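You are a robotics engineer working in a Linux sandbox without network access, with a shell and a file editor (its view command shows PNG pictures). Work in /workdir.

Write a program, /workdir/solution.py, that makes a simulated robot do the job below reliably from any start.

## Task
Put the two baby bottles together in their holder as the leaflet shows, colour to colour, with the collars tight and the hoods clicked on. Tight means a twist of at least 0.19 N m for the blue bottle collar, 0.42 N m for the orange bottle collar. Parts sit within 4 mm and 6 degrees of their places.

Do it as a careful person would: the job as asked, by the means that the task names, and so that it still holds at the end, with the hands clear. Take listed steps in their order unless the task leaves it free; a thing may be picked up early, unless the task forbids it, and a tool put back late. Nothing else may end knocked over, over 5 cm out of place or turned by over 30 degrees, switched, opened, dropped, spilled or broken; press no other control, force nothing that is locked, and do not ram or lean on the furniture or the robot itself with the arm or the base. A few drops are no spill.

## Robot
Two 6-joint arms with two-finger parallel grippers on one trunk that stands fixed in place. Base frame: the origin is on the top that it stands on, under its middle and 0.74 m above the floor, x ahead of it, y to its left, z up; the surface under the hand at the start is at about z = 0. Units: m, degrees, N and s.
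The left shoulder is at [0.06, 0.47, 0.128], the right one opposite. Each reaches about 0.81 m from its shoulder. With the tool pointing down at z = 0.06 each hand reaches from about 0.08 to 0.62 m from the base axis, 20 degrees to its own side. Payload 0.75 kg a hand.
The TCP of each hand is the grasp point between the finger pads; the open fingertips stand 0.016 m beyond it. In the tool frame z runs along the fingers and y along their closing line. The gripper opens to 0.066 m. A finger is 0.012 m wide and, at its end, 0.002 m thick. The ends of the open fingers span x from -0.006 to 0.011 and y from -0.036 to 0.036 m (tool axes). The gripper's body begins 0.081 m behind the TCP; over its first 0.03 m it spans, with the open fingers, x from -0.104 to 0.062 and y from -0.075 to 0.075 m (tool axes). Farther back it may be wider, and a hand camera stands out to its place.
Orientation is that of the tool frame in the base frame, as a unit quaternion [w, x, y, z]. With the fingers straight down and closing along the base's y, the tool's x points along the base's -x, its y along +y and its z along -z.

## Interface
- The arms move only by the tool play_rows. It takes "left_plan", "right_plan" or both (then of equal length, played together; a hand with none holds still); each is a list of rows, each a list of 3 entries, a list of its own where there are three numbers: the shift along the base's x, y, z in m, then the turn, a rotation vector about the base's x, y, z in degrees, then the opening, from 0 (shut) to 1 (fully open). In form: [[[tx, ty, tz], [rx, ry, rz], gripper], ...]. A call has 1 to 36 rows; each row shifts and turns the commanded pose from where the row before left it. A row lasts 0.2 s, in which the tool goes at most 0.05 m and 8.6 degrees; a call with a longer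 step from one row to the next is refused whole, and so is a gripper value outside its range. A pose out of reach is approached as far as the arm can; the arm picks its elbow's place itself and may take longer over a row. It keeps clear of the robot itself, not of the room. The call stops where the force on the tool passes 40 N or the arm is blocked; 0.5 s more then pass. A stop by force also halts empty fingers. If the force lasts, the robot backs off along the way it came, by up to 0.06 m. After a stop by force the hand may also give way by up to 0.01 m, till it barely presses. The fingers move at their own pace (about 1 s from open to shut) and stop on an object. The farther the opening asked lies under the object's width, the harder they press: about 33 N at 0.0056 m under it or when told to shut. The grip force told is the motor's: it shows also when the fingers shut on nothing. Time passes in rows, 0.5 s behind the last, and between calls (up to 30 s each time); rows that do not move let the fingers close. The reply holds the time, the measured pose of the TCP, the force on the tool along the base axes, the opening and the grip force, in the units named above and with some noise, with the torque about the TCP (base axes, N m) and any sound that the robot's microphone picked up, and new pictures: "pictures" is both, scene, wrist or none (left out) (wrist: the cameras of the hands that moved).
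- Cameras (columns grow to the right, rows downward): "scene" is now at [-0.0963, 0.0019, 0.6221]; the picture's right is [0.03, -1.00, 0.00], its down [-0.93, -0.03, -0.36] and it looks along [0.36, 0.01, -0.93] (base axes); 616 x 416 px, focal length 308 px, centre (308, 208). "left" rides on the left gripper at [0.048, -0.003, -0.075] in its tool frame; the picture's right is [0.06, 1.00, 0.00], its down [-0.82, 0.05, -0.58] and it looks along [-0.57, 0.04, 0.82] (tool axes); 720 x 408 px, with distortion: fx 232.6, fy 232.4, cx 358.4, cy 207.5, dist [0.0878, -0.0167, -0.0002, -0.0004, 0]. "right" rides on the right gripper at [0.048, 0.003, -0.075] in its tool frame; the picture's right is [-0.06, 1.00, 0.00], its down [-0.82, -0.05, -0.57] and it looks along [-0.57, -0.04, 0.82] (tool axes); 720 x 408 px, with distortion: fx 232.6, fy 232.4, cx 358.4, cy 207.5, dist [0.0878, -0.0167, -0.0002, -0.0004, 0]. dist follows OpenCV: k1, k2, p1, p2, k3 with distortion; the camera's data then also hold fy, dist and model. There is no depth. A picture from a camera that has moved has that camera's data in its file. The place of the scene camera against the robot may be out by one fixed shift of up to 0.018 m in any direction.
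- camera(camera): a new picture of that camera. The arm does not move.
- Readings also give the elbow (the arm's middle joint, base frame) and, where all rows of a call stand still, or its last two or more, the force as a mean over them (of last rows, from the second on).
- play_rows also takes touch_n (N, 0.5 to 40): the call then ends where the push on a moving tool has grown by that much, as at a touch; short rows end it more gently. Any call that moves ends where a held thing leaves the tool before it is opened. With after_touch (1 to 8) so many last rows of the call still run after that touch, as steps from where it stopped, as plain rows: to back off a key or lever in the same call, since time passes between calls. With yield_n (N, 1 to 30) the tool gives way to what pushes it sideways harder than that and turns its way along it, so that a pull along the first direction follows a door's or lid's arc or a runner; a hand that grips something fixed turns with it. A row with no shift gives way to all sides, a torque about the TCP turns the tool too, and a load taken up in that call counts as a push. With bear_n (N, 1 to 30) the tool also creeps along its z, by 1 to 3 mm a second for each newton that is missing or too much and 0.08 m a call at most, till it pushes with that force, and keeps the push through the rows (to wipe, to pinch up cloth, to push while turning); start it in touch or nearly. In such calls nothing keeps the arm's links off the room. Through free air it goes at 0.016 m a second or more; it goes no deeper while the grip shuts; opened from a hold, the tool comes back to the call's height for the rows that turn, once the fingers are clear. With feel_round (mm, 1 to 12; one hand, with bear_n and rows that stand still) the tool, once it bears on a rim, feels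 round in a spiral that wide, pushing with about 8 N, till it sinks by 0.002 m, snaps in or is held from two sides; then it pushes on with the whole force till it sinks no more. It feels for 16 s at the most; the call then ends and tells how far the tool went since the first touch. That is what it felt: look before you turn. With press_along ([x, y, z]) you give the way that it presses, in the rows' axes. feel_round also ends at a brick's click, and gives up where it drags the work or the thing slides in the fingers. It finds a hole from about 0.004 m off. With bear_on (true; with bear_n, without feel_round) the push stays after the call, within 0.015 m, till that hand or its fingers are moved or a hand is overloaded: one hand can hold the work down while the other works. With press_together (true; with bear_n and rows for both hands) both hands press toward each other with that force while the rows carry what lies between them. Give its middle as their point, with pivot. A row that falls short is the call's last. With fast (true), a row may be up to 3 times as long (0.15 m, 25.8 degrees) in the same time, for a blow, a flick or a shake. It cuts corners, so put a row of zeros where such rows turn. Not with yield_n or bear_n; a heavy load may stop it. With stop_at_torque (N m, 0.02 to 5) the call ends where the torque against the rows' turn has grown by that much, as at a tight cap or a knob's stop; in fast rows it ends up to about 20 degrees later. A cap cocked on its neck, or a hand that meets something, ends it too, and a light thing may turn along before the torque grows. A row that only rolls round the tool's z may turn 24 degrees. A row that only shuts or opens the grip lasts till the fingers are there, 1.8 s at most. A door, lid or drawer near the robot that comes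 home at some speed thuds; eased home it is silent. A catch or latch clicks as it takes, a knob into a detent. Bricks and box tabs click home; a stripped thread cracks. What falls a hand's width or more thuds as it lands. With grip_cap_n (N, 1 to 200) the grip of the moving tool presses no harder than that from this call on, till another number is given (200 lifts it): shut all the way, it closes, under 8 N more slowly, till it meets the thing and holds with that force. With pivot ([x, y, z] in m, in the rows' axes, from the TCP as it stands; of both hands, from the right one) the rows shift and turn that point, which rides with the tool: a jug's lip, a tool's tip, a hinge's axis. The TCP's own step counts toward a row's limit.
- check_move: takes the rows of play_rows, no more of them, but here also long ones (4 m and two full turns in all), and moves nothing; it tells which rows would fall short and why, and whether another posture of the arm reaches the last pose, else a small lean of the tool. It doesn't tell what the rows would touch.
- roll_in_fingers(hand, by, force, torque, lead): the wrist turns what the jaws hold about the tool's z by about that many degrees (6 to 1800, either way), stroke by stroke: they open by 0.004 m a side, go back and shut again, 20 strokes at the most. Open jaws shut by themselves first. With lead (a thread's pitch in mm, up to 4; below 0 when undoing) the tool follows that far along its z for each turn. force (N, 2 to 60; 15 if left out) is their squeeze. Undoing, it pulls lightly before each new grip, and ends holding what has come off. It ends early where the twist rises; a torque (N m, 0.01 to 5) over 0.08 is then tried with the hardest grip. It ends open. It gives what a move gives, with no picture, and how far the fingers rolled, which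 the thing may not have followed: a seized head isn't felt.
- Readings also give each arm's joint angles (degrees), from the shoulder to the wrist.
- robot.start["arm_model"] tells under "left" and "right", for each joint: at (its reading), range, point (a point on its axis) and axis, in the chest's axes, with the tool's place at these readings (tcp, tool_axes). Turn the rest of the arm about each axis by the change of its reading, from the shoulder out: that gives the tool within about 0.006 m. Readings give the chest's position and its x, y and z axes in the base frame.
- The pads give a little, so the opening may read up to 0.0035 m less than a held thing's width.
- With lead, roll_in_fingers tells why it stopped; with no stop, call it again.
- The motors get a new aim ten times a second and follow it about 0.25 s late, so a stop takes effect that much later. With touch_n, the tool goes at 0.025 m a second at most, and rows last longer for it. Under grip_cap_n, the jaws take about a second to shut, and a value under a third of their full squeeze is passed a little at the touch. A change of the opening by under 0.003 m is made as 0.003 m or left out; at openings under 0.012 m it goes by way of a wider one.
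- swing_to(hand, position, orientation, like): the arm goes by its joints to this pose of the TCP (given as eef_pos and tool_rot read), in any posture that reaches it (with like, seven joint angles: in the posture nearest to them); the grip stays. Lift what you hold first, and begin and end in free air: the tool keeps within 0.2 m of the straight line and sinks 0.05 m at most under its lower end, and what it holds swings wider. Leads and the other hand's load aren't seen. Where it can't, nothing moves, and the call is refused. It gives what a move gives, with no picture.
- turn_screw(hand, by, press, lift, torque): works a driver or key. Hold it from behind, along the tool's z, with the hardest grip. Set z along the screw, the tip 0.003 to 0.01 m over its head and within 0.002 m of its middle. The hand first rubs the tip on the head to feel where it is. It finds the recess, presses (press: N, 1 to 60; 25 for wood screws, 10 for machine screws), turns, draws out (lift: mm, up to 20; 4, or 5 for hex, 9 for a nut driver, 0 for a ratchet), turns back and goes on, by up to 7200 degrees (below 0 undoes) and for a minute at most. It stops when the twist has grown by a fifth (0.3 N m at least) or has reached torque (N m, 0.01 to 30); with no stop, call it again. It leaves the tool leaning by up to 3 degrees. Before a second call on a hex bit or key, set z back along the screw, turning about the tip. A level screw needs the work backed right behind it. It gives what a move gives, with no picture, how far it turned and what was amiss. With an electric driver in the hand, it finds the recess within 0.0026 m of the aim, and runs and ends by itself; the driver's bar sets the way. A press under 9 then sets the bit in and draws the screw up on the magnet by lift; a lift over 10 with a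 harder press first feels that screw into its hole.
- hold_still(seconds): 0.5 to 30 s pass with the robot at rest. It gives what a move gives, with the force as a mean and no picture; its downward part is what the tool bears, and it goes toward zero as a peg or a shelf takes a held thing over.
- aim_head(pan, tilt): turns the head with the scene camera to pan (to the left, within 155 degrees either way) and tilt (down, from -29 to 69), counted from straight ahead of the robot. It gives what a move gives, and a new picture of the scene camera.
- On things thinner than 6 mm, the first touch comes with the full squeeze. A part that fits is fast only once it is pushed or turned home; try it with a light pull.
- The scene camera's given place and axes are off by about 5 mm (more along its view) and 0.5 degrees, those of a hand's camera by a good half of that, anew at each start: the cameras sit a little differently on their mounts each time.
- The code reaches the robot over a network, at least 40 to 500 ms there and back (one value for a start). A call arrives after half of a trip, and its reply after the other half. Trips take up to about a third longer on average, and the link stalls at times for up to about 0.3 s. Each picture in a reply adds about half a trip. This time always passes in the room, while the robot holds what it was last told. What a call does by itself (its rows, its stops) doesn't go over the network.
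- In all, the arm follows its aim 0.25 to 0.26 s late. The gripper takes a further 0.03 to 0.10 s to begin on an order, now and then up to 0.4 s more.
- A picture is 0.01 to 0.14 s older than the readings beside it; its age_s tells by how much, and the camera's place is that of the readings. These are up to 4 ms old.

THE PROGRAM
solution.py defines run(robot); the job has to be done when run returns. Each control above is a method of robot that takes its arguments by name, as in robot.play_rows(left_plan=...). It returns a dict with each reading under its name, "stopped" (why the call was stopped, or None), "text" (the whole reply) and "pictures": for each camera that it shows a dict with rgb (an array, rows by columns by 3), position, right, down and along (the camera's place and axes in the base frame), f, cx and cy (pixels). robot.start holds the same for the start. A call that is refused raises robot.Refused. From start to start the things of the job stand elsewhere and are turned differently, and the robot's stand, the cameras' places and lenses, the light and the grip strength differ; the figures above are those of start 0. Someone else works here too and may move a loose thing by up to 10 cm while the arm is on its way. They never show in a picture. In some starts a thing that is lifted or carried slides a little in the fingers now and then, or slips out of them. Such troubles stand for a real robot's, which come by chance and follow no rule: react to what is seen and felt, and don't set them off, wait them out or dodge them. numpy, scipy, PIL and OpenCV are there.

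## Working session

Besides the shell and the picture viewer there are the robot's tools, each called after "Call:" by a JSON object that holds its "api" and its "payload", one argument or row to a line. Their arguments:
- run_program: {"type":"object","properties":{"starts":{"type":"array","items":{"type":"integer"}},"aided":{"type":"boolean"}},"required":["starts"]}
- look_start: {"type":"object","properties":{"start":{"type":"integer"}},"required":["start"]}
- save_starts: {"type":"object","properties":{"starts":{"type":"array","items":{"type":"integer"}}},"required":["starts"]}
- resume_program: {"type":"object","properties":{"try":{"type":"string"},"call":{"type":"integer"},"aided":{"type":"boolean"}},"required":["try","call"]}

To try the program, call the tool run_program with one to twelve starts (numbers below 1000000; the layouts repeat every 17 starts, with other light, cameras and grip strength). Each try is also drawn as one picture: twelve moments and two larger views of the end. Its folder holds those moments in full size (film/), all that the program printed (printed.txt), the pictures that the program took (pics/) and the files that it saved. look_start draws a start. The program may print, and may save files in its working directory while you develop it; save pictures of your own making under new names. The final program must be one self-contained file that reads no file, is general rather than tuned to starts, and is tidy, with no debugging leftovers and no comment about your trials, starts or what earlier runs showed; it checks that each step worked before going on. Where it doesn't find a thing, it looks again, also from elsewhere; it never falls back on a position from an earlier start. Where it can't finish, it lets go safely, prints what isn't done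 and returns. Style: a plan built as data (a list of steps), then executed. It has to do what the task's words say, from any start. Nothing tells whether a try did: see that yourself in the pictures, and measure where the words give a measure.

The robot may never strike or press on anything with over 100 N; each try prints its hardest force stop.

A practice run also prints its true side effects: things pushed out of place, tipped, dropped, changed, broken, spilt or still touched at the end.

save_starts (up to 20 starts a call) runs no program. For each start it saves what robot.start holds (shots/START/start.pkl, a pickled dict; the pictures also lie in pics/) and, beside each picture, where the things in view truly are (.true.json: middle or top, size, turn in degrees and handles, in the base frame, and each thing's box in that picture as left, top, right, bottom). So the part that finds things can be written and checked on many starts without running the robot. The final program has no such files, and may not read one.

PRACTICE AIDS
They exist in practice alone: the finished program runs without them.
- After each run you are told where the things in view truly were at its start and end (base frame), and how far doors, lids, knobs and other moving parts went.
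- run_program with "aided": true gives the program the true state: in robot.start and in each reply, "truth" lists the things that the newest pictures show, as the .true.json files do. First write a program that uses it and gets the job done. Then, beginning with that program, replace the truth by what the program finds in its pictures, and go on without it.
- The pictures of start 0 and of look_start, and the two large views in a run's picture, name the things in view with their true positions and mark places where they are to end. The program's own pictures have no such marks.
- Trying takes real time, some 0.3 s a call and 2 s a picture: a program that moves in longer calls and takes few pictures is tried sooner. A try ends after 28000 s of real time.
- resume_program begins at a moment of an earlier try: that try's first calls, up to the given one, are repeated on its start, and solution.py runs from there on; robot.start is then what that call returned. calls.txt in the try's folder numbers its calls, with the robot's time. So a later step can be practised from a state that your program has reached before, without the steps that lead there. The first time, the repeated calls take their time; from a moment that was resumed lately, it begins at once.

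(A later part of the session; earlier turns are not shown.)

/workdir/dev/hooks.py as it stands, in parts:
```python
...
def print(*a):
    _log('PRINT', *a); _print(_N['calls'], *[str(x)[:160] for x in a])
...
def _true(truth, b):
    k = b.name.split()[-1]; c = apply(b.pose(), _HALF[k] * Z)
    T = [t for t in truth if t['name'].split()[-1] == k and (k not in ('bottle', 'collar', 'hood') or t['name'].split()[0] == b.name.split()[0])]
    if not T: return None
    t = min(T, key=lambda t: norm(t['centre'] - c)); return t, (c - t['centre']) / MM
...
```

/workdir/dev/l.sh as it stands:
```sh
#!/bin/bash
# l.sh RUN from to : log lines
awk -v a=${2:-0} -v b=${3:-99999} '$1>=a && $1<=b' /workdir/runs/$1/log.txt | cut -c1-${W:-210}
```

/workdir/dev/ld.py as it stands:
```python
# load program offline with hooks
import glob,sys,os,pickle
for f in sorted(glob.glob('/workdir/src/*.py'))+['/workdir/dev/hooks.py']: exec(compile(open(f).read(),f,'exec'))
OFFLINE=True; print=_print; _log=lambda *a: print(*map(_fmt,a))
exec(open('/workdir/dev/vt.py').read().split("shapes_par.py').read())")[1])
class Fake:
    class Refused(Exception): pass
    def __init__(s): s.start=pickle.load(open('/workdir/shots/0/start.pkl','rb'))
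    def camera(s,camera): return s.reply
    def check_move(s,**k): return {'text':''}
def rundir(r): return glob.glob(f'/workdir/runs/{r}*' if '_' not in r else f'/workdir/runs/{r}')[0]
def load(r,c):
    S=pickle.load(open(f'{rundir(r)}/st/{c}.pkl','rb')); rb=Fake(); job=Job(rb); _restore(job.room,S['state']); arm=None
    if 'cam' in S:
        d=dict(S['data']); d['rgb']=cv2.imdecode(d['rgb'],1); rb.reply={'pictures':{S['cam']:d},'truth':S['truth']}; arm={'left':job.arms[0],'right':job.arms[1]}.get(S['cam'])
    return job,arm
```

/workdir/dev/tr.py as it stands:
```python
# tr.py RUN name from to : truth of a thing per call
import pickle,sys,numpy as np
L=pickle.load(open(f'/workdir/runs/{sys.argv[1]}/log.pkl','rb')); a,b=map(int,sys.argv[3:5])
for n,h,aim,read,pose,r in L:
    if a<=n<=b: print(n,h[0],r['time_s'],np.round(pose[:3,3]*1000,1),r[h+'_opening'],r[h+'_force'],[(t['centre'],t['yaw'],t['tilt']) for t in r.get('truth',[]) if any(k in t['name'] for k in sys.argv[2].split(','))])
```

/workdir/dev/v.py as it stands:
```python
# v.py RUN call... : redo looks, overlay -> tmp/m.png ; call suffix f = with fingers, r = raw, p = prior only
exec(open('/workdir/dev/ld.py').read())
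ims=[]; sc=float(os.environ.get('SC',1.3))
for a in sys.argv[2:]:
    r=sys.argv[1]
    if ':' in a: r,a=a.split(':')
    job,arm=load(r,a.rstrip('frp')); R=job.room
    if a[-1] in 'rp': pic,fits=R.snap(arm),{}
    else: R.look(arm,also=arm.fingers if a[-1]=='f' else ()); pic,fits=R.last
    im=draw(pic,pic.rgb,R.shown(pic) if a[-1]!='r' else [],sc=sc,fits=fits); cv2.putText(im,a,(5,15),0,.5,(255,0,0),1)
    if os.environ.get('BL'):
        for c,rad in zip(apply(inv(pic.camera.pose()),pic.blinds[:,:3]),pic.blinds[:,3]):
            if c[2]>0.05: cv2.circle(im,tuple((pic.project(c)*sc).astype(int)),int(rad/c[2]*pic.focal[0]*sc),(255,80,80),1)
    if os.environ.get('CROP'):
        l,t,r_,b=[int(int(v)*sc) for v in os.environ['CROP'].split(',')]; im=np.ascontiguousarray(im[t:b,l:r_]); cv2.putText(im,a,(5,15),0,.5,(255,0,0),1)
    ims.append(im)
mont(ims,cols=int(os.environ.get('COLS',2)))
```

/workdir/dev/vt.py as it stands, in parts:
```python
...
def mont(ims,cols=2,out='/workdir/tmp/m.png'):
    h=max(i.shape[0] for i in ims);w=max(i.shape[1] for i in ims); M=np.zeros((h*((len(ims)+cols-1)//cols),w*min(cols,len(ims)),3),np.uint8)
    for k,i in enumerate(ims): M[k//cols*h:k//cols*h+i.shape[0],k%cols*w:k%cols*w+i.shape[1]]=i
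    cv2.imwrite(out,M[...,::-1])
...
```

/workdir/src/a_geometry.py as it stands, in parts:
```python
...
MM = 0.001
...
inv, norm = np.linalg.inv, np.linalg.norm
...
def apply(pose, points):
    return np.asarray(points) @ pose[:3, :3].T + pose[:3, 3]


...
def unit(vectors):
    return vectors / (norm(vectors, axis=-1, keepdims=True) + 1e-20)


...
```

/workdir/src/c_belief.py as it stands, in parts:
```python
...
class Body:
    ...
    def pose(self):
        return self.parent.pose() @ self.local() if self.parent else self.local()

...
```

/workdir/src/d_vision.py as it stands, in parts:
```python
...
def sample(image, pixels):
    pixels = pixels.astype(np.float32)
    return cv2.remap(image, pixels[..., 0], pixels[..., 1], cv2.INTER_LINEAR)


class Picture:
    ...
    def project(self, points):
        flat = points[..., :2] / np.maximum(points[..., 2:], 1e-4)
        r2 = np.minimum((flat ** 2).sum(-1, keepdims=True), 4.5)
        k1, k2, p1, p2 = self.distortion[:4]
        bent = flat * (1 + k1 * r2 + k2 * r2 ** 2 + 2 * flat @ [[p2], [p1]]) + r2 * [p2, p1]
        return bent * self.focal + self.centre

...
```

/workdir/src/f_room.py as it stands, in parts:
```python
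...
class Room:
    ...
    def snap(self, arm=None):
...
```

```bash
cd /workdir && for r in 025_start0 025_start9; do grep "STEP\|PRINT\|!!\|confirm\|twist\|steadier\|handles\|examined\|press" runs/$r/log.txt | cut -c1-170 | sed 's/ cpu.*//; s/ j6 [-0-9.e]*//; s/\[[0-9.]*, [-0-9.]*, \([0-9.]*\)\] (/z\1 (/'; done
```

```text
0 STEP 0 survey table pics 0 t 0
23 STEP 1 fit blue bottle pics 11 t 55.6
51 confirm blue bottle [0.1, -0.4, 0.8] 0.8834
51 STEP 2 fit orange bottle pics 18 t 105
79 confirm orange bottle [0.603, -0.184, -0.404] 0.2404
79 STEP 3 fit handle ring pics 25 t 161.3
108 confirm handle ring [0.271, -0.201, -0.265] 0.2456
108 STEP 4 fit blue teat pics 32 t 217.8
135 confirm blue teat [-0.327, -0.208, -0.207] 0.3267
135 STEP 5 fit orange teat pics 39 t 273.1
160 confirm orange teat [-0.591, 0.304, 0.25] 0.5348
160 STEP 6 fit blue collar pics 46 t 330.2
193 confirm blue collar [-0.2, 0.1, 8.0] 0.2021
193 STEP 7 screw blue collar pics 53 t 394.4
232 confirm blue collar [-0.083, 0.083, 0.333] 0.7949
232 STEP 8 fit orange collar pics 59 t 507.3
262 confirm orange collar [0.4, -0.0, 8.0] 0.123
262 STEP 9 screw orange collar pics 66 t 575.4
302 confirm orange collar [-0.173, 0.035, 0.118] 0.3535
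302 STEP 10 align handle ring pics 76 t 691.8
302 handles -59.96
317 handles 0.01374
317 STEP 11 tighten blue collar pics 82 t 727.5
319 steadier 3.548 left -170 75 [10.0, 131.7, 95.0]
340   twist 5 0.4 other -0.23 F [1.82, 7.29, 7.56] z131.7 ('bbbott', 0.064, 108.0, 0) ('bbcoll', 0.119, -173.0, 0)
342   twist 7.5 0.38 other -0.27 F [1.6, 6.53, 7.07] z131.7 ('bbbott', 0.064, 108.0, 0) ('bbcoll', 0.119, -175.0, 0)
344   twist 10 0.39 other -0.22 F [1.57, 6.42, 7.08] z131.7 ('bbbott', 0.064, 108.0, 0) ('bbcoll', 0.119, -178.0, 0)
346   twist 12.5 0.64 other -0.42 F [1.3, 3.39, 6.16] z131.6 ('bbbott', 0.064, 107.0, 1) ('bbcoll', 0.119, -179.0, 1)
352 confirm blue collar [0.032, 0.065, 0.043] 0.03721
352 STEP 12 tighten orange collar pics 88 t 794.6
358 steadier 5.508 right 0 75 [20.0, -33.5, 100.0]
382   twist 5 0.59 other -0.34 F [-0.04, -11.01, 5.86] z130.3 ('obbott', 0.064, 84.0, 1) ('ohring', 0.085, -93.0, 1) ('obcoll', 0.119, 6.0, 1)
384   twist 7.5 0.61 other -0.48 F [0.64, -15.75, 7.48] z130.1 ('obbott', 0.064, 83.0, 1) ('ohring', 0.085, -94.0, 1) ('obcoll', 0.119, 4.0, 1)
386   twist 10 0.59 other -0.48 F [0.77, -16.4, 7.46] z129.7 ('obbott', 0.064, 82.0, 0) ('ohring', 0.085, -95.0, 0) ('obcoll', 0.119, 3.0, 0)
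388   twist 12.5 0.53 other -0.41 F [0.99, -15.89, 7.3] z129.6 ('obbott', 0.064, 82.0, 0) ('ohring', 0.085, -95.0, 0) ('obcoll', 0.119, 2.0, 0)
390   twist 15 0.63 other -0.52 F [0.37, -13.28, 5.93] z129.7 ('obbott', 0.064, 81.0, 1) ('ohring', 0.085, -96.0, 1) ('obcoll', 0.119, 1.0, 1)
392   twist 17.5 0.77 other -0.58 F [0.58, -15.84, 7.66] z129.6 ('obbott', 0.064, 80.0, 0) ('ohring', 0.085, -97.0, 0) ('obcoll', 0.119, 0.0, 0
394   twist 17.8 0.68 other -0.49 F [0.51, -13.56, 6.24] z129.6 ('obbott', 0.064, 80.0, 0) ('ohring', 0.085, -97.0, 0) ('obcoll', 0.119, -1.0, 
401 confirm orange collar [-0.134, -0.051, -0.037] 0.03498
401 STEP 13 align handle ring pics 96 t 886.6
401 handles -5.256
422 handles -0.3232
422 STEP 14 fit blue hood pics 102 t 943.2
454 confirm blue hood [-0.0, 0.4, 1.0] 1.008
454 STEP 15 click blue hood pics 109 t 1005
461 press 4 [2.4, -13.5, 8.9] [-0.0, -0.1, -0.7] 
462 press 7 [1.1, -10.5, 9.9] [-0.1, 0.0, -0.7] 
463 press 10 [0.9, -10.8, 14.9] [-0.1, -0.0, -0.7] 
464 press 13 [-0.1, 0.9, 11.1] [-0.2, 0.4, -0.8] 
465 press 16 [-0.6, 7.1, 12.0] [-0.3, 0.9, -0.9] 
466 press 19 [-1.2, 8.9, 13.6] [-0.2, 0.9, -1.0] 
467    !! ['heard: snap']
467 press 22 [2.4, -9.0, 25.0] [0.0, 0.3, -1.9] heard: snap
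470 STEP 16 fit orange hood pics 110 t 1028
498 confirm orange hood [-0.6, 0.0, 0.7] 0.5519
498 STEP 17 click orange hood pics 117 t 1084
504 press 4 [-0.1, -2.2, 1.9] [0.4, 0.4, 1.8] 
505 press 7 [0.4, -2.0, 1.8] [0.2, 0.0, -0.9] 
506 press 10 [0.0, 1.6, 9.8] [0.2, 0.0, -1.1] 
507 press 13 [-0.2, 6.3, 15.7] [0.4, 0.2, -1.2] 
508 press 16 [1.6, 7.3, 19.3] [0.5, 0.0, -1.3] 
509 press 19 [0.5, -1.1, 18.0] [0.6, -0.0, -1.3] 
510    !! ['heard: snap']
510 press 22 [-0.1, 3.4, 22.2] [0.4, -0.4, -2.2] heard: snap
513 STEP 18 review work pics 118 t 1106
516 examined blue hood 0.8182 0.1404
520 examined orange hood 0.9818 0.5055
524 examined handle ring 1 0.04764
525 handles 0.07837
526 PRINT Both bottles are put together.
526 PRINT pics 122 real 1723
0 STEP 0 survey table pics 0 t 0
23 STEP 1 fit blue bottle pics 11 t 52.3
51 confirm blue bottle [0.01, -0.223, -0.372] 0.2739
51 STEP 2 fit orange bottle pics 18 t 103
88 confirm orange bottle [-0.1, -1.1, 0.9] 0.1367
88 STEP 3 fit handle ring pics 25 t 171
123 confirm handle ring [-0.2, 0.0, -1.1] 0.2995
123 STEP 4 fit blue teat pics 32 t 240.3
150 confirm blue teat [-0.023, -0.504, 0.353] 0.251
150 STEP 5 fit orange teat pics 39 t 294.7
178 confirm orange teat [0.2, -0.7, 0.3] 0.0221
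178 STEP 6 fit blue collar pics 46 t 353.1
208 confirm blue collar [0.1, 0.1, 8.2] 0.1977
208 STEP 7 screw blue collar pics 53 t 412.5
239 confirm blue collar [0.053, -0.154, 0.509] 0.5905
239 STEP 8 fit orange collar pics 59 t 500.8
275 confirm orange collar [0.4, -0.1, 8.2] 0.3595
275 STEP 9 screw orange collar pics 66 t 569.2
311 confirm orange collar [0.362, -0.388, 0.053] 0.4576
311 STEP 10 align handle ring pics 76 t 667.8
311 handles -68.17
327 handles 0.6896
327 STEP 11 tighten blue collar pics 82 t 703.6
339   twist 5 0.32 other 0 F [3.3, -3.36, 31.74] z130.3 ('bbbott', 0.063, -65.0, 0) ('bbcoll', 0.119, 40.0, 0)
341   twist 7.5 0.33 other 0.02 F [4.45, -5.4, 34.35] z130.3 ('bbbott', 0.063, -67.0, 0) ('bbcoll', 0.119, 38.0, 0)
343   twist 10 0.38 other 0.04 F [0.53, -0.89, 31.22] z130.3 ('bbbott', 0.063, -68.0, 0) ('bbcoll', 0.119, 36.0, 0)
345   twist 12.5 0.3 other 0.01 F [3.12, -3.69, 33.72] z130.3 ('bbbott', 0.063, -70.0, 0) ('bbcoll', 0.119, 33.0, 0)
347   twist 15 0.34 other -0.01 F [2.91, -3.28, 33.44] z130.3 ('bbbott', 0.063, -71.0, 0) ('bbcoll', 0.119, 30.0, 0)
349   twist 17.5 0.33 other -0.03 F [4.21, -5.26, 34.44] z130.2 ('bbbott', 0.063, -73.0, 0) ('bbcoll', 0.118, 27.0, 0)
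351   twist 20 0.32 other 0 F [4.26, -5.5, 34.24] z130.2 ('bbbott', 0.063, -74.0, 0) ('bbcoll', 0.118, 25.0, 0)
353   twist 22.5 0.33 other -0.01 F [4.37, -5.02, 34.21] z130.3 ('bbbott', 0.063, -75.0, 0) ('bbcoll', 0.118, 23.0, 0)
357 confirm blue collar [-0.011, -0.16, 0.054] 0.05525
357 STEP 12 tighten orange collar pics 86 t 741.3
359 steadier 4.417 right 0 75 [10.0, -43.8, 65.0]
383   twist 5 0.44 other -0.38 F [-2.33, 1.27, 1.48] z132.4 ('obbott', 0.064, -172.0, 0) ('ohring', 0.085, -105.0, 0) ('obcoll', 0.119, -164.0, 
385   twist 10 0.57 other -0.48 F [-0.35, -2.5, 3.7] z132.2 ('obbott', 0.064, -172.0, 1) ('ohring', 0.085, -105.0, 1) ('obcoll', 0.119, -167.0, 
387   twist 12.5 0.6 other -0.52 F [-0.04, -2.56, 3.21] z132.2 ('obbott', 0.064, -173.0, 1) ('ohring', 0.085, -105.0, 1) ('obcoll', 0.119, -168.
389   twist 15 0.71 other -0.51 F [-3.02, 2.08, 0.95] z132.4 ('obbott', 0.064, -173.0, 1) ('ohring', 0.085, -105.0, 1) ('obcoll', 0.119, -170.0, 
391   twist 15.3 0.58 other -0.53 F [-2.1, 1.2, 1.68] z132.5 ('obbott', 0.064, -173.0, 1) ('ohring', 0.085, -106.0, 1) ('obcoll', 0.119, -171.0,
393   twist 17.8 0.73 other -0.57 F [-2.74, 2.56, 1.52] z132.5 ('obbott', 0.064, -174.0, 1) ('ohring', 0.085, -107.0, 1) ('obcoll', 0.119, -172.
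400 confirm orange collar [0.144, -0.049, -0.054] 0.01368
400 STEP 13 align handle ring pics 94 t 807.4
400 handles -0.6143
400 STEP 14 fit blue hood pics 94 t 807.4
434 confirm blue hood [0.2, -0.3, 1.4] 0.379
434 STEP 15 click blue hood pics 101 t 875.6
440 press 4 [3.0, -2.5, 2.9] [0.378, 0.39, 0.404] 
441 press 7 [-1.6, 1.8, 2.0] [0.189, 0.526, 0.013] 
442 press 10 [4.9, -4.0, 10.8] [0.33, 0.43, -0.408] 
443 press 13 [2.8, -2.8, 13.6] [0.377, 0.512, -0.61] 
444 press 16 [0.1, -0.1, 14.3] [0.4, 0.5, -0.7] 
445    !! ['heard: snap']
445 press 19 [3.9, -3.5, 20.6] [-0.1, 0.6, -1.5] heard: snap
448 STEP 16 fit orange hood pics 102 t 893.9
501 confirm orange hood [0.5, -0.3, 1.0] 1.285
501 STEP 17 click orange hood pics 115 t 997.1
507 press 4 [-1.1, 1.0, 1.0] [0.0, 0.3, 1.2] 
508 press 7 [-3.7, 5.0, 0.8] [-0.5, 1.0, -0.3] 
509 press 10 [0.9, -1.5, 9.4] [-0.5, 0.9, -0.5] 
510 press 13 [0.5, 0.3, 10.9] [-0.5, 0.8, -0.6] 
511 press 16 [-0.5, 1.7, 14.4] [-0.4, 0.7, -0.8] 
512 press 19 [0.5, -1.6, 18.5] [-0.5, 0.7, -0.8] 
513    !! ['heard: snap']
513 press 22 [3.1, -5.8, 23.3] [-1.2, 0.4, -1.6] heard: snap
516 STEP 18 review work pics 116 t 1016
519 examined blue hood 0.8462 0.5371
523 examined orange hood 0.8293 0.2923
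527 examined handle ring 1 0.1294
528 handles -1.58
529 PRINT Both bottles are put together.
529 PRINT pics 120 real 1538
```

```bash
cd /workdir && W=230 dev/l.sh 025_start4 294 386 | grep -v "^[0-9]* go\|settle\|guess\|lower" | head -40; export OMP_NUM_THREADS=1 OPENBLAS_NUM_THREADS=1;  SC=1 COLS=2 python3 dev/v.py 025_start4 386p 386 389p 392p >/dev/null
```

```text
297 look left n=8 bteat 0.97 [-3.6, 1.0, -0.4] t0.1/0; hring 0.97 [-3.2, 1.5, -0.0] t0.0/0 yaw0.2; bbott 0.93 [-3.7, 0.6, -0.4] t0.2/0 
298 confirm blue teat [0.474, 0.033, -0.06] 0.1182
298 STEP 5 fit orange teat pics 59 t 540.1 cpu 33.64
300 look scene n=10  
300 offer orange teat 0.1568 left pitch 0 goal None 0
304 look left n=5 oteat 0.99 [-3.7, -0.1, -0.5] t0.0/0; hring 0.93 [-3.2, 1.0, -0.4] t0.1/0 yaw0.1; ohood 1.00 [-3.4, 0.1, -0.1] t0.0/0 
307 look left n=3 oteat 1.00 [-3.6, -0.2, -0.5] t0.0/0; ohood 1.00 [-3.6, 0.2, -0.1] t0.0/0 
310 closed orange teat 0.0248
314 look left n=6 oteat 0.87 [-2.8, 0.3, -0.7] t0.4/0; hring 0.84 [-2.9, 0.9, -0.5] t0.4/0 yaw0.2 
317 look left n=3 oteat 0.86 [-3.1, 1.1, -0.2] t0.7/0; hring 1.00 [-3.0, 1.0, -0.4] t0.2/0 yaw0.3 
319 look left n=4 oteat 0.87 [-3.4, 0.5, -0.9] t0.4/1; hring 1.00 [-3.0, 1.1, -0.4] t0.3/0 yaw0.3 
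329 look left n=3 oteat 0.91 [-3.5, 1.0, -0.2] t0.5/0; hring 1.00 [-2.9, 1.1, -0.3] t0.3/0 yaw0.4 
330 confirm orange teat [-0.467, -0.268, 0.234] 0.3838
330 STEP 6 fit blue collar pics 66 t 603.3 cpu 37.52
332 look scene n=10 oteat 0.61; mug 0.65 
332 offer blue collar 2.06 right pitch 0 goal [0.3, 0.0] 0
335 look right n=1 bcoll 0.94 [-3.1, 1.0, -0.6] t0.1/0 
338 look right n=1 bcoll 0.99 [-3.3, 1.0, -0.6] t0.1/0 
341 closed blue collar 0.0492
345 look right n=2 bcoll 0.96 [-3.6, 1.0, 0.0] t0.2/0 
348 look right n=2 bcoll 0.94 [-3.3, 0.9, 0.3] t0.2/0 
353 look right n=2 bcoll 0.98 [-3.1, 1.7, -0.5] t0.0/0 
356 look scene n=10 oteat 0.59 
356 offer blue collar 0.04179 left pitch 0 goal None 0
359 look left n=1 bcoll 0.89 [-3.1, 1.7, -0.5] t0.0/0 
362 look left n=1 bcoll 0.96 [-3.1, 1.6, -0.5] t0.0/0 
365 closed blue collar 0.0485
369 look left n=7 bcoll 0.98 [-3.4, 0.9, 0.1] t0.9/1; bteat 1.00 [-3.6, 1.5, -0.1] t0.5/0 
372 look left n=8 bcoll 0.97 [-3.9, 1.3, 0.6] t0.6/0; bteat 0.86 [-3.6, 1.4, -0.4] t0.6/0; oteat 0.93 [-3.7, 1.5, -0.2] t0.3/0 
375 look left n=8 bcoll 0.98 [-3.3, 1.1, -0.0] t0.5/0; bteat 0.67 [-3.6, 1.3, -0.3] t0.1/0; oteat 0.97 [-3.7, 1.5, -0.2] t0.3/0; hring 0.99 [-3.0, 1.3, -0.4] t0.2/0 yaw0.2; bbott 0.93 [-3.5, 0.6, -0.3] t0.1/0 
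381 look left n=7 bcoll 0.91 [-3.7, 1.4, 0.6] t1.0/1; bteat 0.07 [-3.5, 4.3, -7.3] t0.1/1; oteat 1.00 [-3.7, 1.5, -0.2] t0.2/0; hring 1.00 [-3.0, 1.3, -0.4] t0.2/0 yaw0.2 
382 look left n=8 bcoll 0.90 [-3.7, 1.4, -0.3] t1.1/1; bteat 0.07 [-3.6, 4.3, -8.3] t0.2/1; oteat 0.97 [-3.7, 1.6, -0.2] t0.2/0; hring 1.00 [-3.0, 1.3, -0.4] t0.2/0 yaw0.2; bbott 0.65 [-2.5, 1.5, -7.3] t0.2/1 
386 look left n=7 bcoll 0.92 [-3.9, 1.3, 0.4] t0.2/0; bteat 0.00 [8.4, -34.7, -50.3] t0.2/0 
```

View /workdir/tmp/m.png

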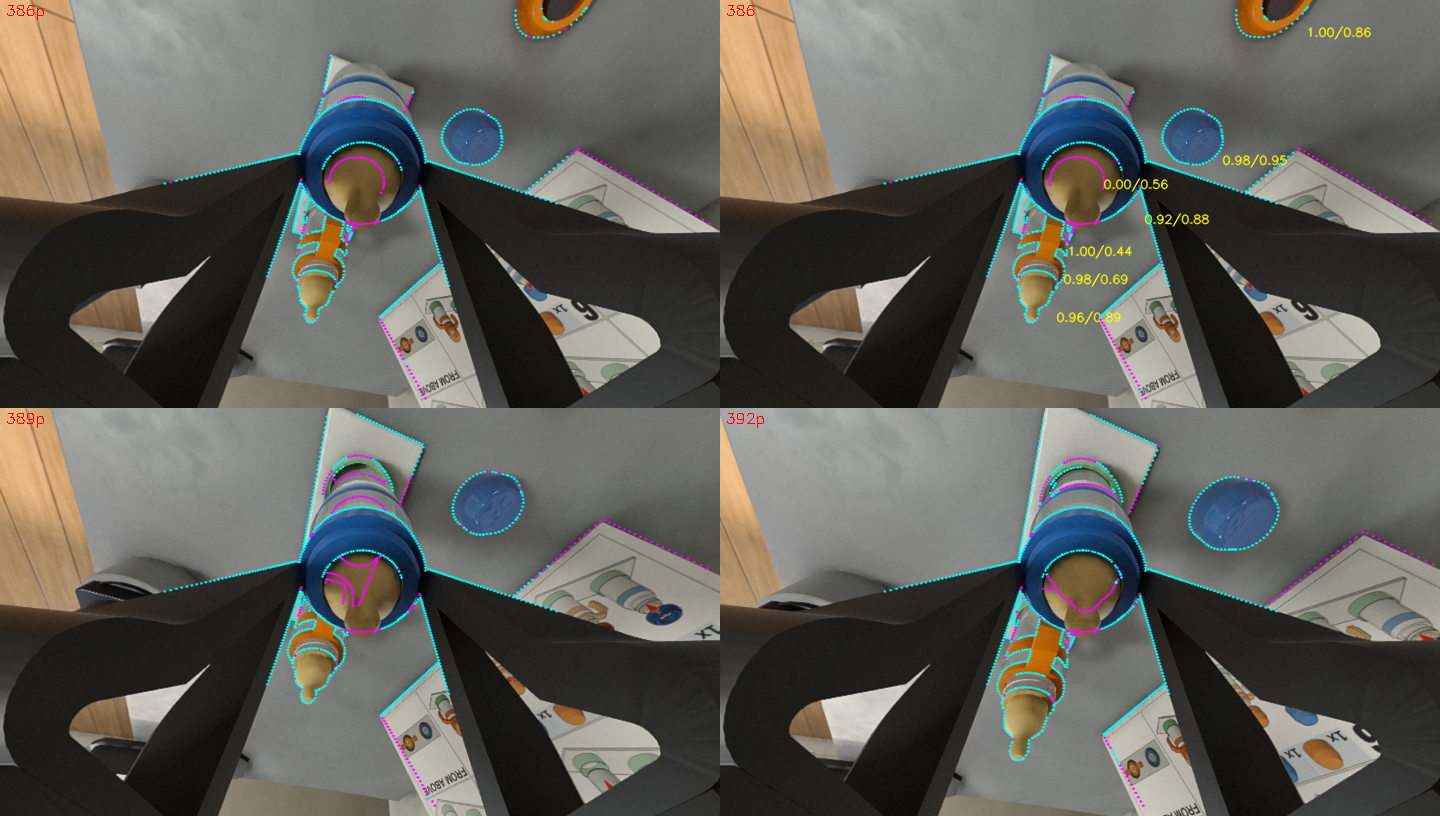

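```bash
cd /workdir; W=150 dev/l.sh 025_start4 375 381 | grep -v guess;  python3 dev/tr.py 025_start4 "blue baby,blue bottle collar" 374 385 | cut -c1-170; for r in runs/02[2-5]_*; do awk -v r=$r '/STEP/{for(i=3;i<=NF;i++) if($i=="fit") n=$(i+2)} $2=="lower"{l=$5; h=$3; next} {if(l!=""){a[n]=a[n]" "sprintf("%.1f",l); l=""}} END{for(k in a) print k, substr(r,6), a[k]}' $r/log.txt; done | sort
```

```text
375 look left n=8 bcoll 0.98 [-3.3, 1.1, -0.0] t0.5/0; bteat 0.67 [-3.6, 1.3, -0.3] t0.1/0; oteat 0.97 [-3.7, 1.5, -0.2] t0.3/0; hring 0.99 [-3.0, 1.3
377   settle 2 calls [0.178, 0.201, 0.148] miss [0.5, -0.3, 0.0]
378 lower 2.75 left 6.138 off [1.3, -2.5]
379 lower -2 left 5.895 off [1.5, -3.2]
380   settle 1 calls [0.178, 0.201, 0.15] miss [-0.0, -1.1, 0.8]
381 look left n=7 bcoll 0.91 [-3.7, 1.4, 0.6] t1.0/1; bteat 0.07 [-3.5, 4.3, -7.3] t0.1/1; oteat 1.00 [-3.7, 1.5, -0.2] t0.2/0; hring 1.00 [-3.0, 1.3,
374 l 691.9 [177.4 201.6 150. ] 0.0485 [0.4, -2.6, 1.7] [([0.181, 0.203, 0.064], 164.0, 0), ([0.18, 0.203, 0.139], 54.0, 0)]
376 l 694.3 [179.  201.1 147.5] 0.0485 [-1.8, 6.1, -4.7] [([0.181, 0.203, 0.064], 164.0, 0), ([0.182, 0.202, 0.131], 53.0, 2)]
377 l 696.0 [178.7 200.9 147.7] 0.0485 [-0.8, 0.0, -3.0] [([0.181, 0.203, 0.064], 164.0, 0), ([0.181, 0.202, 0.131], 53.0, 2)]
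378 l 698.0 [179.5 198.7 143.8] 0.0485 [1.1, -2.2, 15.3] [([0.182, 0.201, 0.064], 164.0, 1), ([0.182, 0.2, 0.127], 53.0, 2)]
379 l 700.2 [179.7 198.  143.6] 0.0485 [0.0, 1.9, 20.1] [([0.182, 0.201, 0.064], 164.0, 2), ([0.183, 0.199, 0.127], 53.0, 2)]
380 l 701.8 [178.2 200.2 151. ] 0.0485 [-0.8, 1.2, -5.7] [([0.18, 0.202, 0.071], 164.0, 1), ([0.181, 0.201, 0.134], 53.0, 1)]
383 l 706.3 [177.9 200.7 188.5] 0.0485 [0.0, -1.6, -1.4] [([0.18, 0.203, 0.109], 164.0, 1), ([0.181, 0.202, 0.172], 53.0, 1)]
385 l 709.8 [165.8 238.7 193.9] 0.0485 [1.5, -4.1, 4.2] [([0.169, 0.239, 0.114], 164.0, 0), ([0.169, 0.239, 0.177], 53.0, 0)]
bottle 022_start1  22.0 -0.3
bottle 022_start2  0.6 -0.5 -4.1
bottle 022_start3  -0.4 -0.3
bottle 023_start1  0.9 -0.4
bottle 023_start2  0.5 -0.7
bottle 023_start3  -0.1 -0.2
bottle 023_start4  1.1 1.3
bottle 024_start1  1.4 -0.5
bottle 024_start2  0.5 -0.9
bottle 024_start3  -0.2 -0.1
bottle 024_start4  1.4 0.7
bottle 025_start0  0.6 0.6
bottle 025_start4  2.2 2.4 2.6 2.5 2.7 3.0 23.7 2.9 1.8 1.0
bottle 025_start5  2.2 2.0 3.7 2.4 2.3 2.4 1.9
bottle 025_start9  0.6 0.9
collar 024_start1  0.2 0.2
collar 024_start2  0.9 -0.0
collar 024_start3  0.2 -0.1
collar 024_start4  -0.4 0.3 0.1
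collar 025_start0  0.1 0.2
collar 025_start4  0.0 5.9 0.9
collar 025_start9  0.3 0.1
hood 024_start2  1.3 -0.1 3.0 1.5
hood 024_start3  2.4 1.3 -0.5 2.7 2.1 3.1 2.2 2.6 3.2 2.3 3.2 3.1 4.0 3.9 2.6 2.6 2.1 4.2 2.2 3.7 1.0
hood 024_start4  0.4 1.5
hood 025_start0  -0.5 -1.0
hood 025_start9  -0.3 0.2 -0.7
ring 023_start1  -0.5
ring 023_start2  0.3
ring 023_start3  -0.0
ring 023_start4  -0.2
ring 024_start1  -0.4
ring 024_start2  0.3
ring 024_start3  -0.2
ring 024_start4  -0.5
ring 025_start0  0.2
ring 025_start4  -0.1
ring 025_start9  -0.2
teat 023_start1  -0.6 -1.0
teat 023_start2  -1.2 -0.9
teat 023_start3  0.0 -0.3
teat 023_start4  -0.5 -2.8
teat 024_start1  -0.4 -0.4
teat 024_start2  -0.7 -0.0
teat 024_start3  0.3 0.1
teat 024_start4  -0.5 -0.7
teat 025_start0  -0.5 -0.1
teat 025_start4  -0.1 -0.5
teat 025_start9  -1.4 -0.8
```

```bash
cd /workdir && export OMP_NUM_THREADS=1 OPENBLAS_NUM_THREADS=1; W=150 dev/l.sh 025_start4 123 135 | grep -v guess; python3 dev/tr.py 025_start4 "blue baby" 122 133 | cut -c1-170; SC=1.6 CROP=190,0,540,408 COLS=3 python3 dev/v.py 025_start4 45r 108r 025_start5:88r 45p 108p 025_start5:88p >/dev/null
```

```text
123 look left n=3 bbott 0.69 [-3.6, -0.6, 5.8] t0.7/5 
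130   settle 7 calls [-0.0, 0.18, 0.089] miss [-0.7, -2.5, 5.0]
131    !! ['stopped in row 4 (left hand): the force on the tool passed its limit at 40 N (the readings are from after the stop); the commanded pose is
132 go left [0.28, -0.06, 0.118] ways [23.1, 11.8, 0.0] ends 0.02484 0.04334
135 look left n=1 bbott 0.80 [-1.6, 2.4, 7.0] t0.8/4 
122 l 224.3 [ -0.6 178.   94.7] 0.0522 [2.2, 4.8, 9.0] [([0.003, 0.179, 0.06], 132.0, 5)]
124 l 226.6 [ -1.  176.8  94.9] 0.0522 [2.1, 4.7, 23.4] [([0.002, 0.178, 0.06], 132.0, 6)]
125 l 228.2 [ -1.1 176.6  94.8] 0.0522 [0.3, 1.4, 23.1] [([0.002, 0.178, 0.06], 132.0, 6)]
126 l 229.8 [ -0.6 177.   94.6] 0.0522 [0.0, 0.2, 14.7] [([0.003, 0.178, 0.06], 131.0, 5)]
127 l 231.4 [ -0.7 177.1  94.5] 0.0522 [1.3, 6.2, 17.3] [([0.002, 0.178, 0.059], 131.0, 5)]
128 l 233.1 [ -1.  177.2  94.4] 0.0522 [1.4, 4.6, 19.2] [([0.002, 0.178, 0.059], 132.0, 5)]
129 l 234.6 [ -0.7 177.2  94.2] 0.0522 [0.2, 0.3, 20.1] [([0.002, 0.178, 0.059], 131.0, 5)]
130 l 236.2 [ -0.7 178.3  93.6] 0.0522 [2.2, 7.2, 20.0] [([0.002, 0.179, 0.059], 132.0, 3)]
131 l 237.5 [ -0.7 177.1  93.5] 0.0522 [-1.1, -2.9, 1.0] [([0.002, 0.178, 0.059], 132.0, 4)]
133 l 238.6 [ -0.8 177.1  93.5] 0.0522 [-0.3, -1.5, 6.5] [([0.002, 0.178, 0.059], 132.0, 4)]
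```

View /workdir/tmp/m.png

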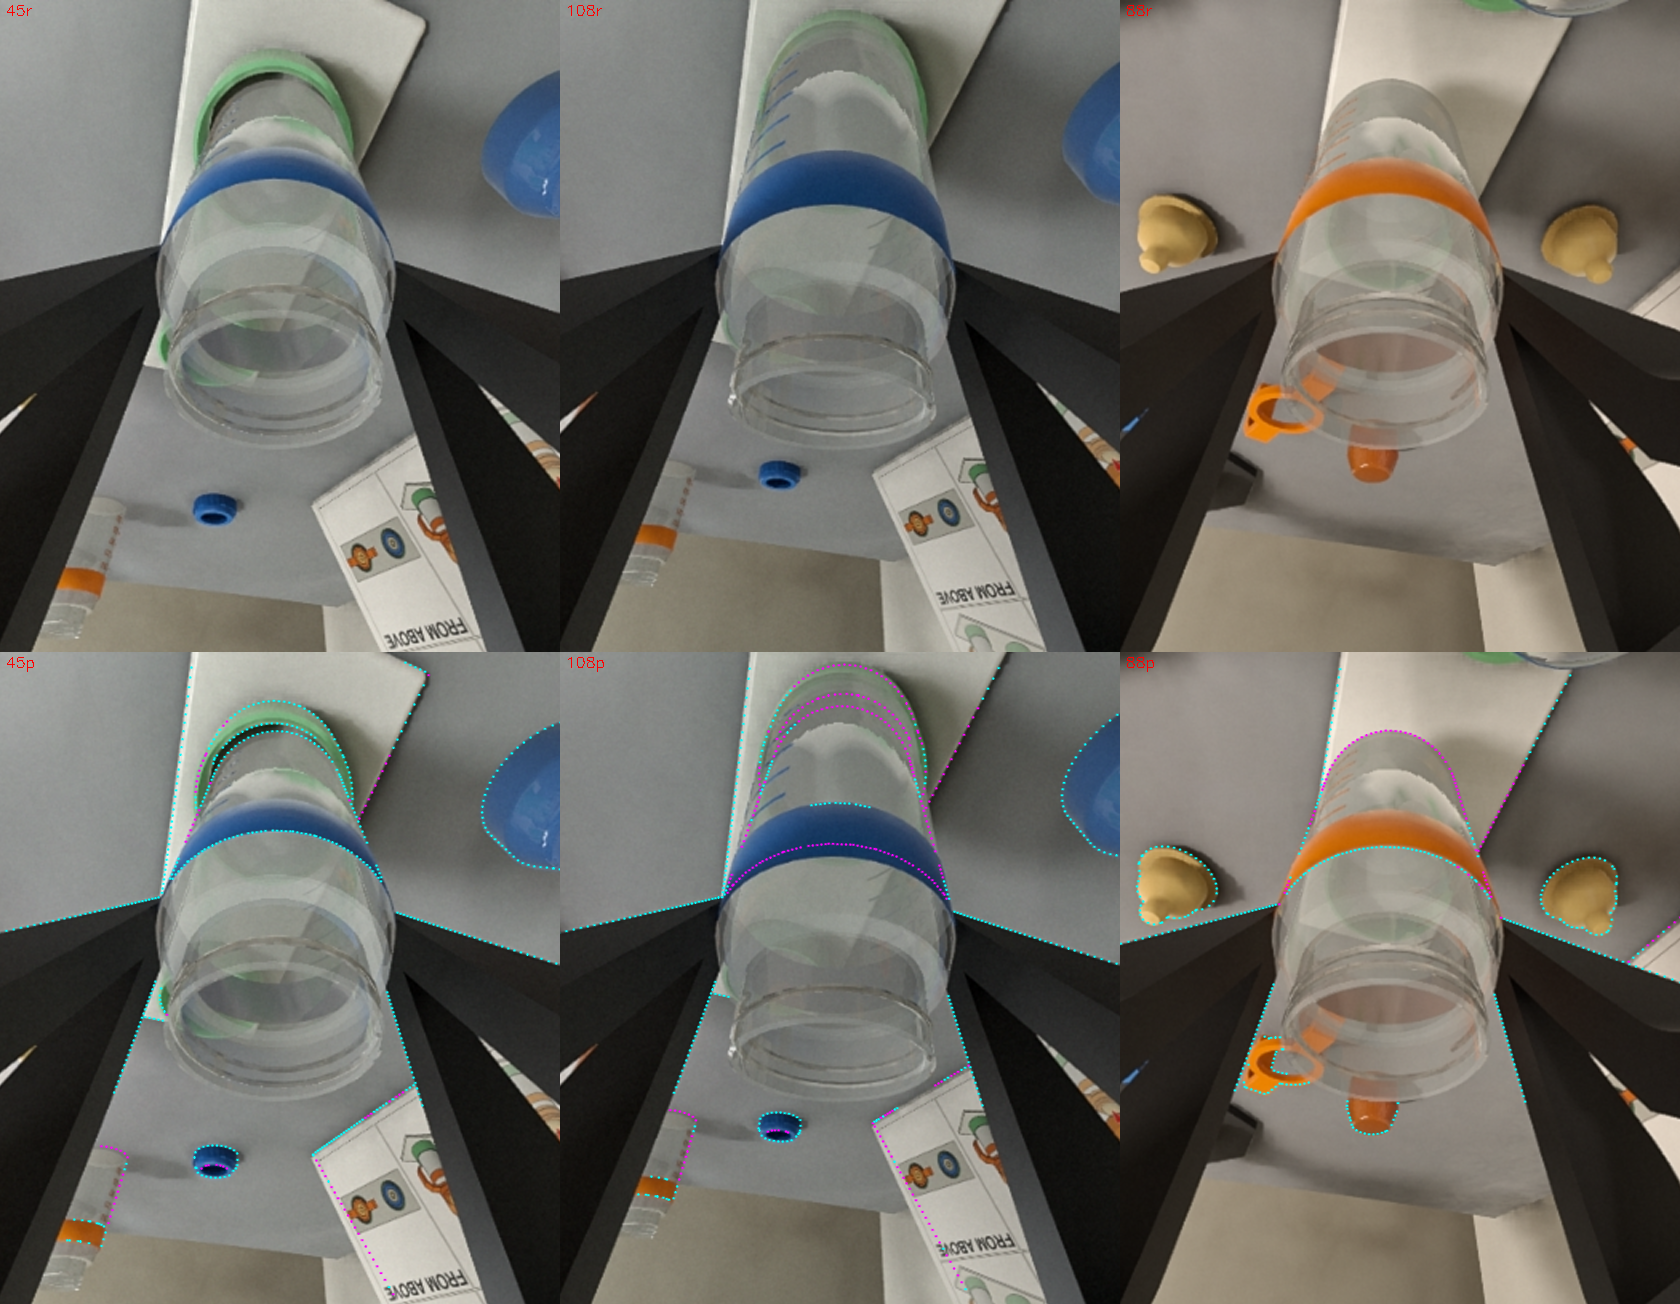

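```bash
cd /workdir && export OMP_NUM_THREADS=1 OPENBLAS_NUM_THREADS=1; cat > tmp/t.py <<'EOF'
exec(open('/workdir/dev/ld.py').read())
strips=[]
for r in sorted(glob.glob('/workdir/runs/02[2-5]_*')):
    r=r.split('/')[-1]; seen={}
    for f in sorted(glob.glob(f'/workdir/runs/{r}/st/[0-9]*.pkl'),key=lambda f:int(f.split('/')[-1][:-4])):
        c=int(f.split('/')[-1][:-4])
        if c>240: break
        S=pickle.load(open(f,'rb'))
        if S['cam']=='scene' or 'bottle' not in (S['state']['arms'][S['cam']]['held'] or ''): continue
        n=S['state']['arms'][S['cam']]['held']; seen[n]=seen.get(n,0)+1
        if seen[n]>1: continue
        try: job,arm=load(r,c)
        except Exception as e: continue
        R=job.room; th=arm.held; pic=R.snap(arm); T=inv(pic.camera.pose())@th.pose(); cam=inv(T)[:3,3]; d=unit(cam*[1,1,0])
        zs=np.array([86.3,69.9,0]); P=np.array([26.9*MM*d+z*MM*Z for z in zs]); px=pic.project(apply(T,P)); u=unit(px[1]-px[0])
        t=np.arange(-15,85,.25); line=px[0]+t[:,None]*u; w=np.arange(-4,5)[:,None,None]*u[::-1]*[1,-1]
        v=sample(pic.channels,line[None]+w).mean(0); ch=norm(v[:,1:]-1.0*np.median(v[-20:,1:],0),axis=1); like=sample(pic.like[th.shape.colour],line[None]+w).mean(0)
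        g=np.gradient(ch); L=norm(px[1]-px[0]); up=t[np.argmax(g*(abs(t)<8))]; lo=t[np.argmin(g*(abs(t-L)<8))]
        tt=_true(S['truth'],th) if S.get('truth') else None
        print(r,c,n[:3],f'cam r {norm(cam[:2])/MM:.0f} z {cam[2]/MM:.0f} model thick {L:.1f} upper off {up:.1f} lower off {lo-L:.1f} foot at {norm(px[2]-px[0]):.0f}', tt and (tt[0]['tilt'],np.round(tt[1],1)))
        s=sample(pic.rgb,line[None]+np.arange(-8,8,.25)[:,None,None]*u[::-1]*[1,-1]).transpose(1,0,2).copy()
        for p in px: k=int((norm(p-px[0])+15)*4); s[k:k+1,:12]=(255,0,0)
        strips.append(s[::-1])
mont(strips,cols=len(strips))
EOF
python3 tmp/t.py
```

```text
022_start1 39 blu cam r 54 z 154 model thick 20.7 upper off -1.0 lower off 2.0 foot at 68 (4, array([-1.8,  3. , -0.4]))
022_start2 43 blu cam r 49 z 173 model thick 10.9 upper off -1.2 lower off -4.1 foot at 36 (0, array([ 0.1,  2.5, -0.2]))
022_start2 73 ora cam r 43 z 169 model thick 9.4 upper off -1.8 lower off -5.1 foot at 31 (0, array([ 1. , -1.2,  0.2]))
022_start3 41 blu cam r 48 z 170 model thick 11.0 upper off -0.2 lower off -4.5 foot at 36 (0, array([0.6, 2. , 0.4]))
022_start3 72 ora cam r 47 z 171 model thick 10.5 upper off 0.5 lower off -3.5 foot at 35 (0, array([ 1.4, -0.4,  0.2]))
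023_start1 36 blu cam r 54 z 153 model thick 21.1 upper off 1.0 lower off 0.7 foot at 69 (0, array([-0.5, -0.3,  0.4]))
023_start1 64 ora cam r 46 z 171 model thick 10.2 upper off -0.8 lower off -0.2 foot at 34 (0, array([ 0.6, -2.9, -0.7]))
023_start2 36 blu cam r 49 z 172 model thick 10.9 upper off -0.5 lower off -6.6 foot at 36 (0, array([0.5, 2.9, 0.3]))
023_start2 63 ora cam r 43 z 170 model thick 9.2 upper off -1.8 lower off -0.4 foot at 30 (0, array([ 0.3, -1.3, -0.4]))
023_start3 36 blu cam r 48 z 170 model thick 11.0 upper off -2.0 lower off -1.2 foot at 36 (0, array([1.1, 1.4, 0. ]))
023_start3 62 ora cam r 48 z 171 model thick 10.8 upper off 1.0 lower off -1.1 foot at 36 (0, array([ 1. , -0.7, -0.6]))
023_start4 36 blu cam r 67 z 145 model thick 31.8 upper off -3.0 lower off -2.0 foot at 114 (0, array([-3.7,  2.3, -0.2]))
023_start4 63 ora cam r 66 z 145 model thick 31.7 upper off -0.2 lower off 1.6 foot at 113 (2, array([-2.6,  1.4,  3.7]))
024_start1 37 blu cam r 54 z 154 model thick 21.1 upper off -2.8 lower off -3.1 foot at 70 (0, array([-1.1,  1.8,  0.3]))
024_start1 64 ora cam r 46 z 172 model thick 10.1 upper off 0.5 lower off 0.1 foot at 33 (0, array([ 0.4, -2.1, -1.2]))
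024_start2 36 blu cam r 48 z 174 model thick 10.6 upper off -0.8 lower off -4.6 foot at 35 (0, array([ 0.6,  2.8, -0.2]))
024_start2 65 ora cam r 44 z 170 model thick 9.5 upper off -1.8 lower off -1.0 foot at 31 (0, array([-0.1, -1.9, -0.6]))
024_start3 36 blu cam r 47 z 169 model thick 11.1 upper off -2.2 lower off -1.4 foot at 37 (0, array([ 1. ,  2.2, -0.1]))
024_start3 62 ora cam r 48 z 170 model thick 11.0 upper off -0.5 lower off 0.3 foot at 36 (0, array([ 0.6, -0.2, -0.6]))
024_start4 38 blu cam r 67 z 144 model thick 32.1 upper off -2.2 lower off -1.1 foot at 114 (0, array([-3.4,  1. ,  0.4]))
024_start4 63 ora cam r 65 z 145 model thick 31.8 upper off -0.8 lower off 0.2 foot at 113 (0, array([-2.7,  1.9,  0.6]))
025_start0 36 blu cam r 46 z 170 model thick 10.5 upper off -2.2 lower off -1.5 foot at 34 (0, array([-1.1, -1.9, -0.2]))
025_start0 65 ora cam r 45 z 164 model thick 11.0 upper off 1.2 lower off 1.0 foot at 36 (0, array([-1. ,  0.4,  0.1]))
025_start4 40 blu cam r 56 z 154 model thick 21.1 upper off 0.0 lower off -1.4 foot at 70 (2, array([-3.8,  2.7,  1. ]))
025_start4 212 ora cam r 65 z 144 model thick 32.4 upper off -1.8 lower off -1.1 foot at 114 (0, array([-2. ,  1.4,  0.7]))
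025_start5 41 blu cam r 46 z 165 model thick 11.3 upper off 1.5 lower off 1.9 foot at 37 (0, array([-2.2,  1.9,  1.9]))
025_start5 88 ora cam r 59 z 156 model thick 21.5 upper off 0.8 lower off 1.3 foot at 73 (0, array([-2.8,  0.6,  0.2]))
025_start9 36 blu cam r 46 z 170 model thick 10.5 upper off -0.5 lower off 0.0 foot at 34 (0, array([-4.5, -0.5,  0.7]))
025_start9 68 ora cam r 82 z 133 model thick 40.7 upper off -1.2 lower off -0.4 foot at 162 (0, array([-2.9, -2.6, -2. ]))
```

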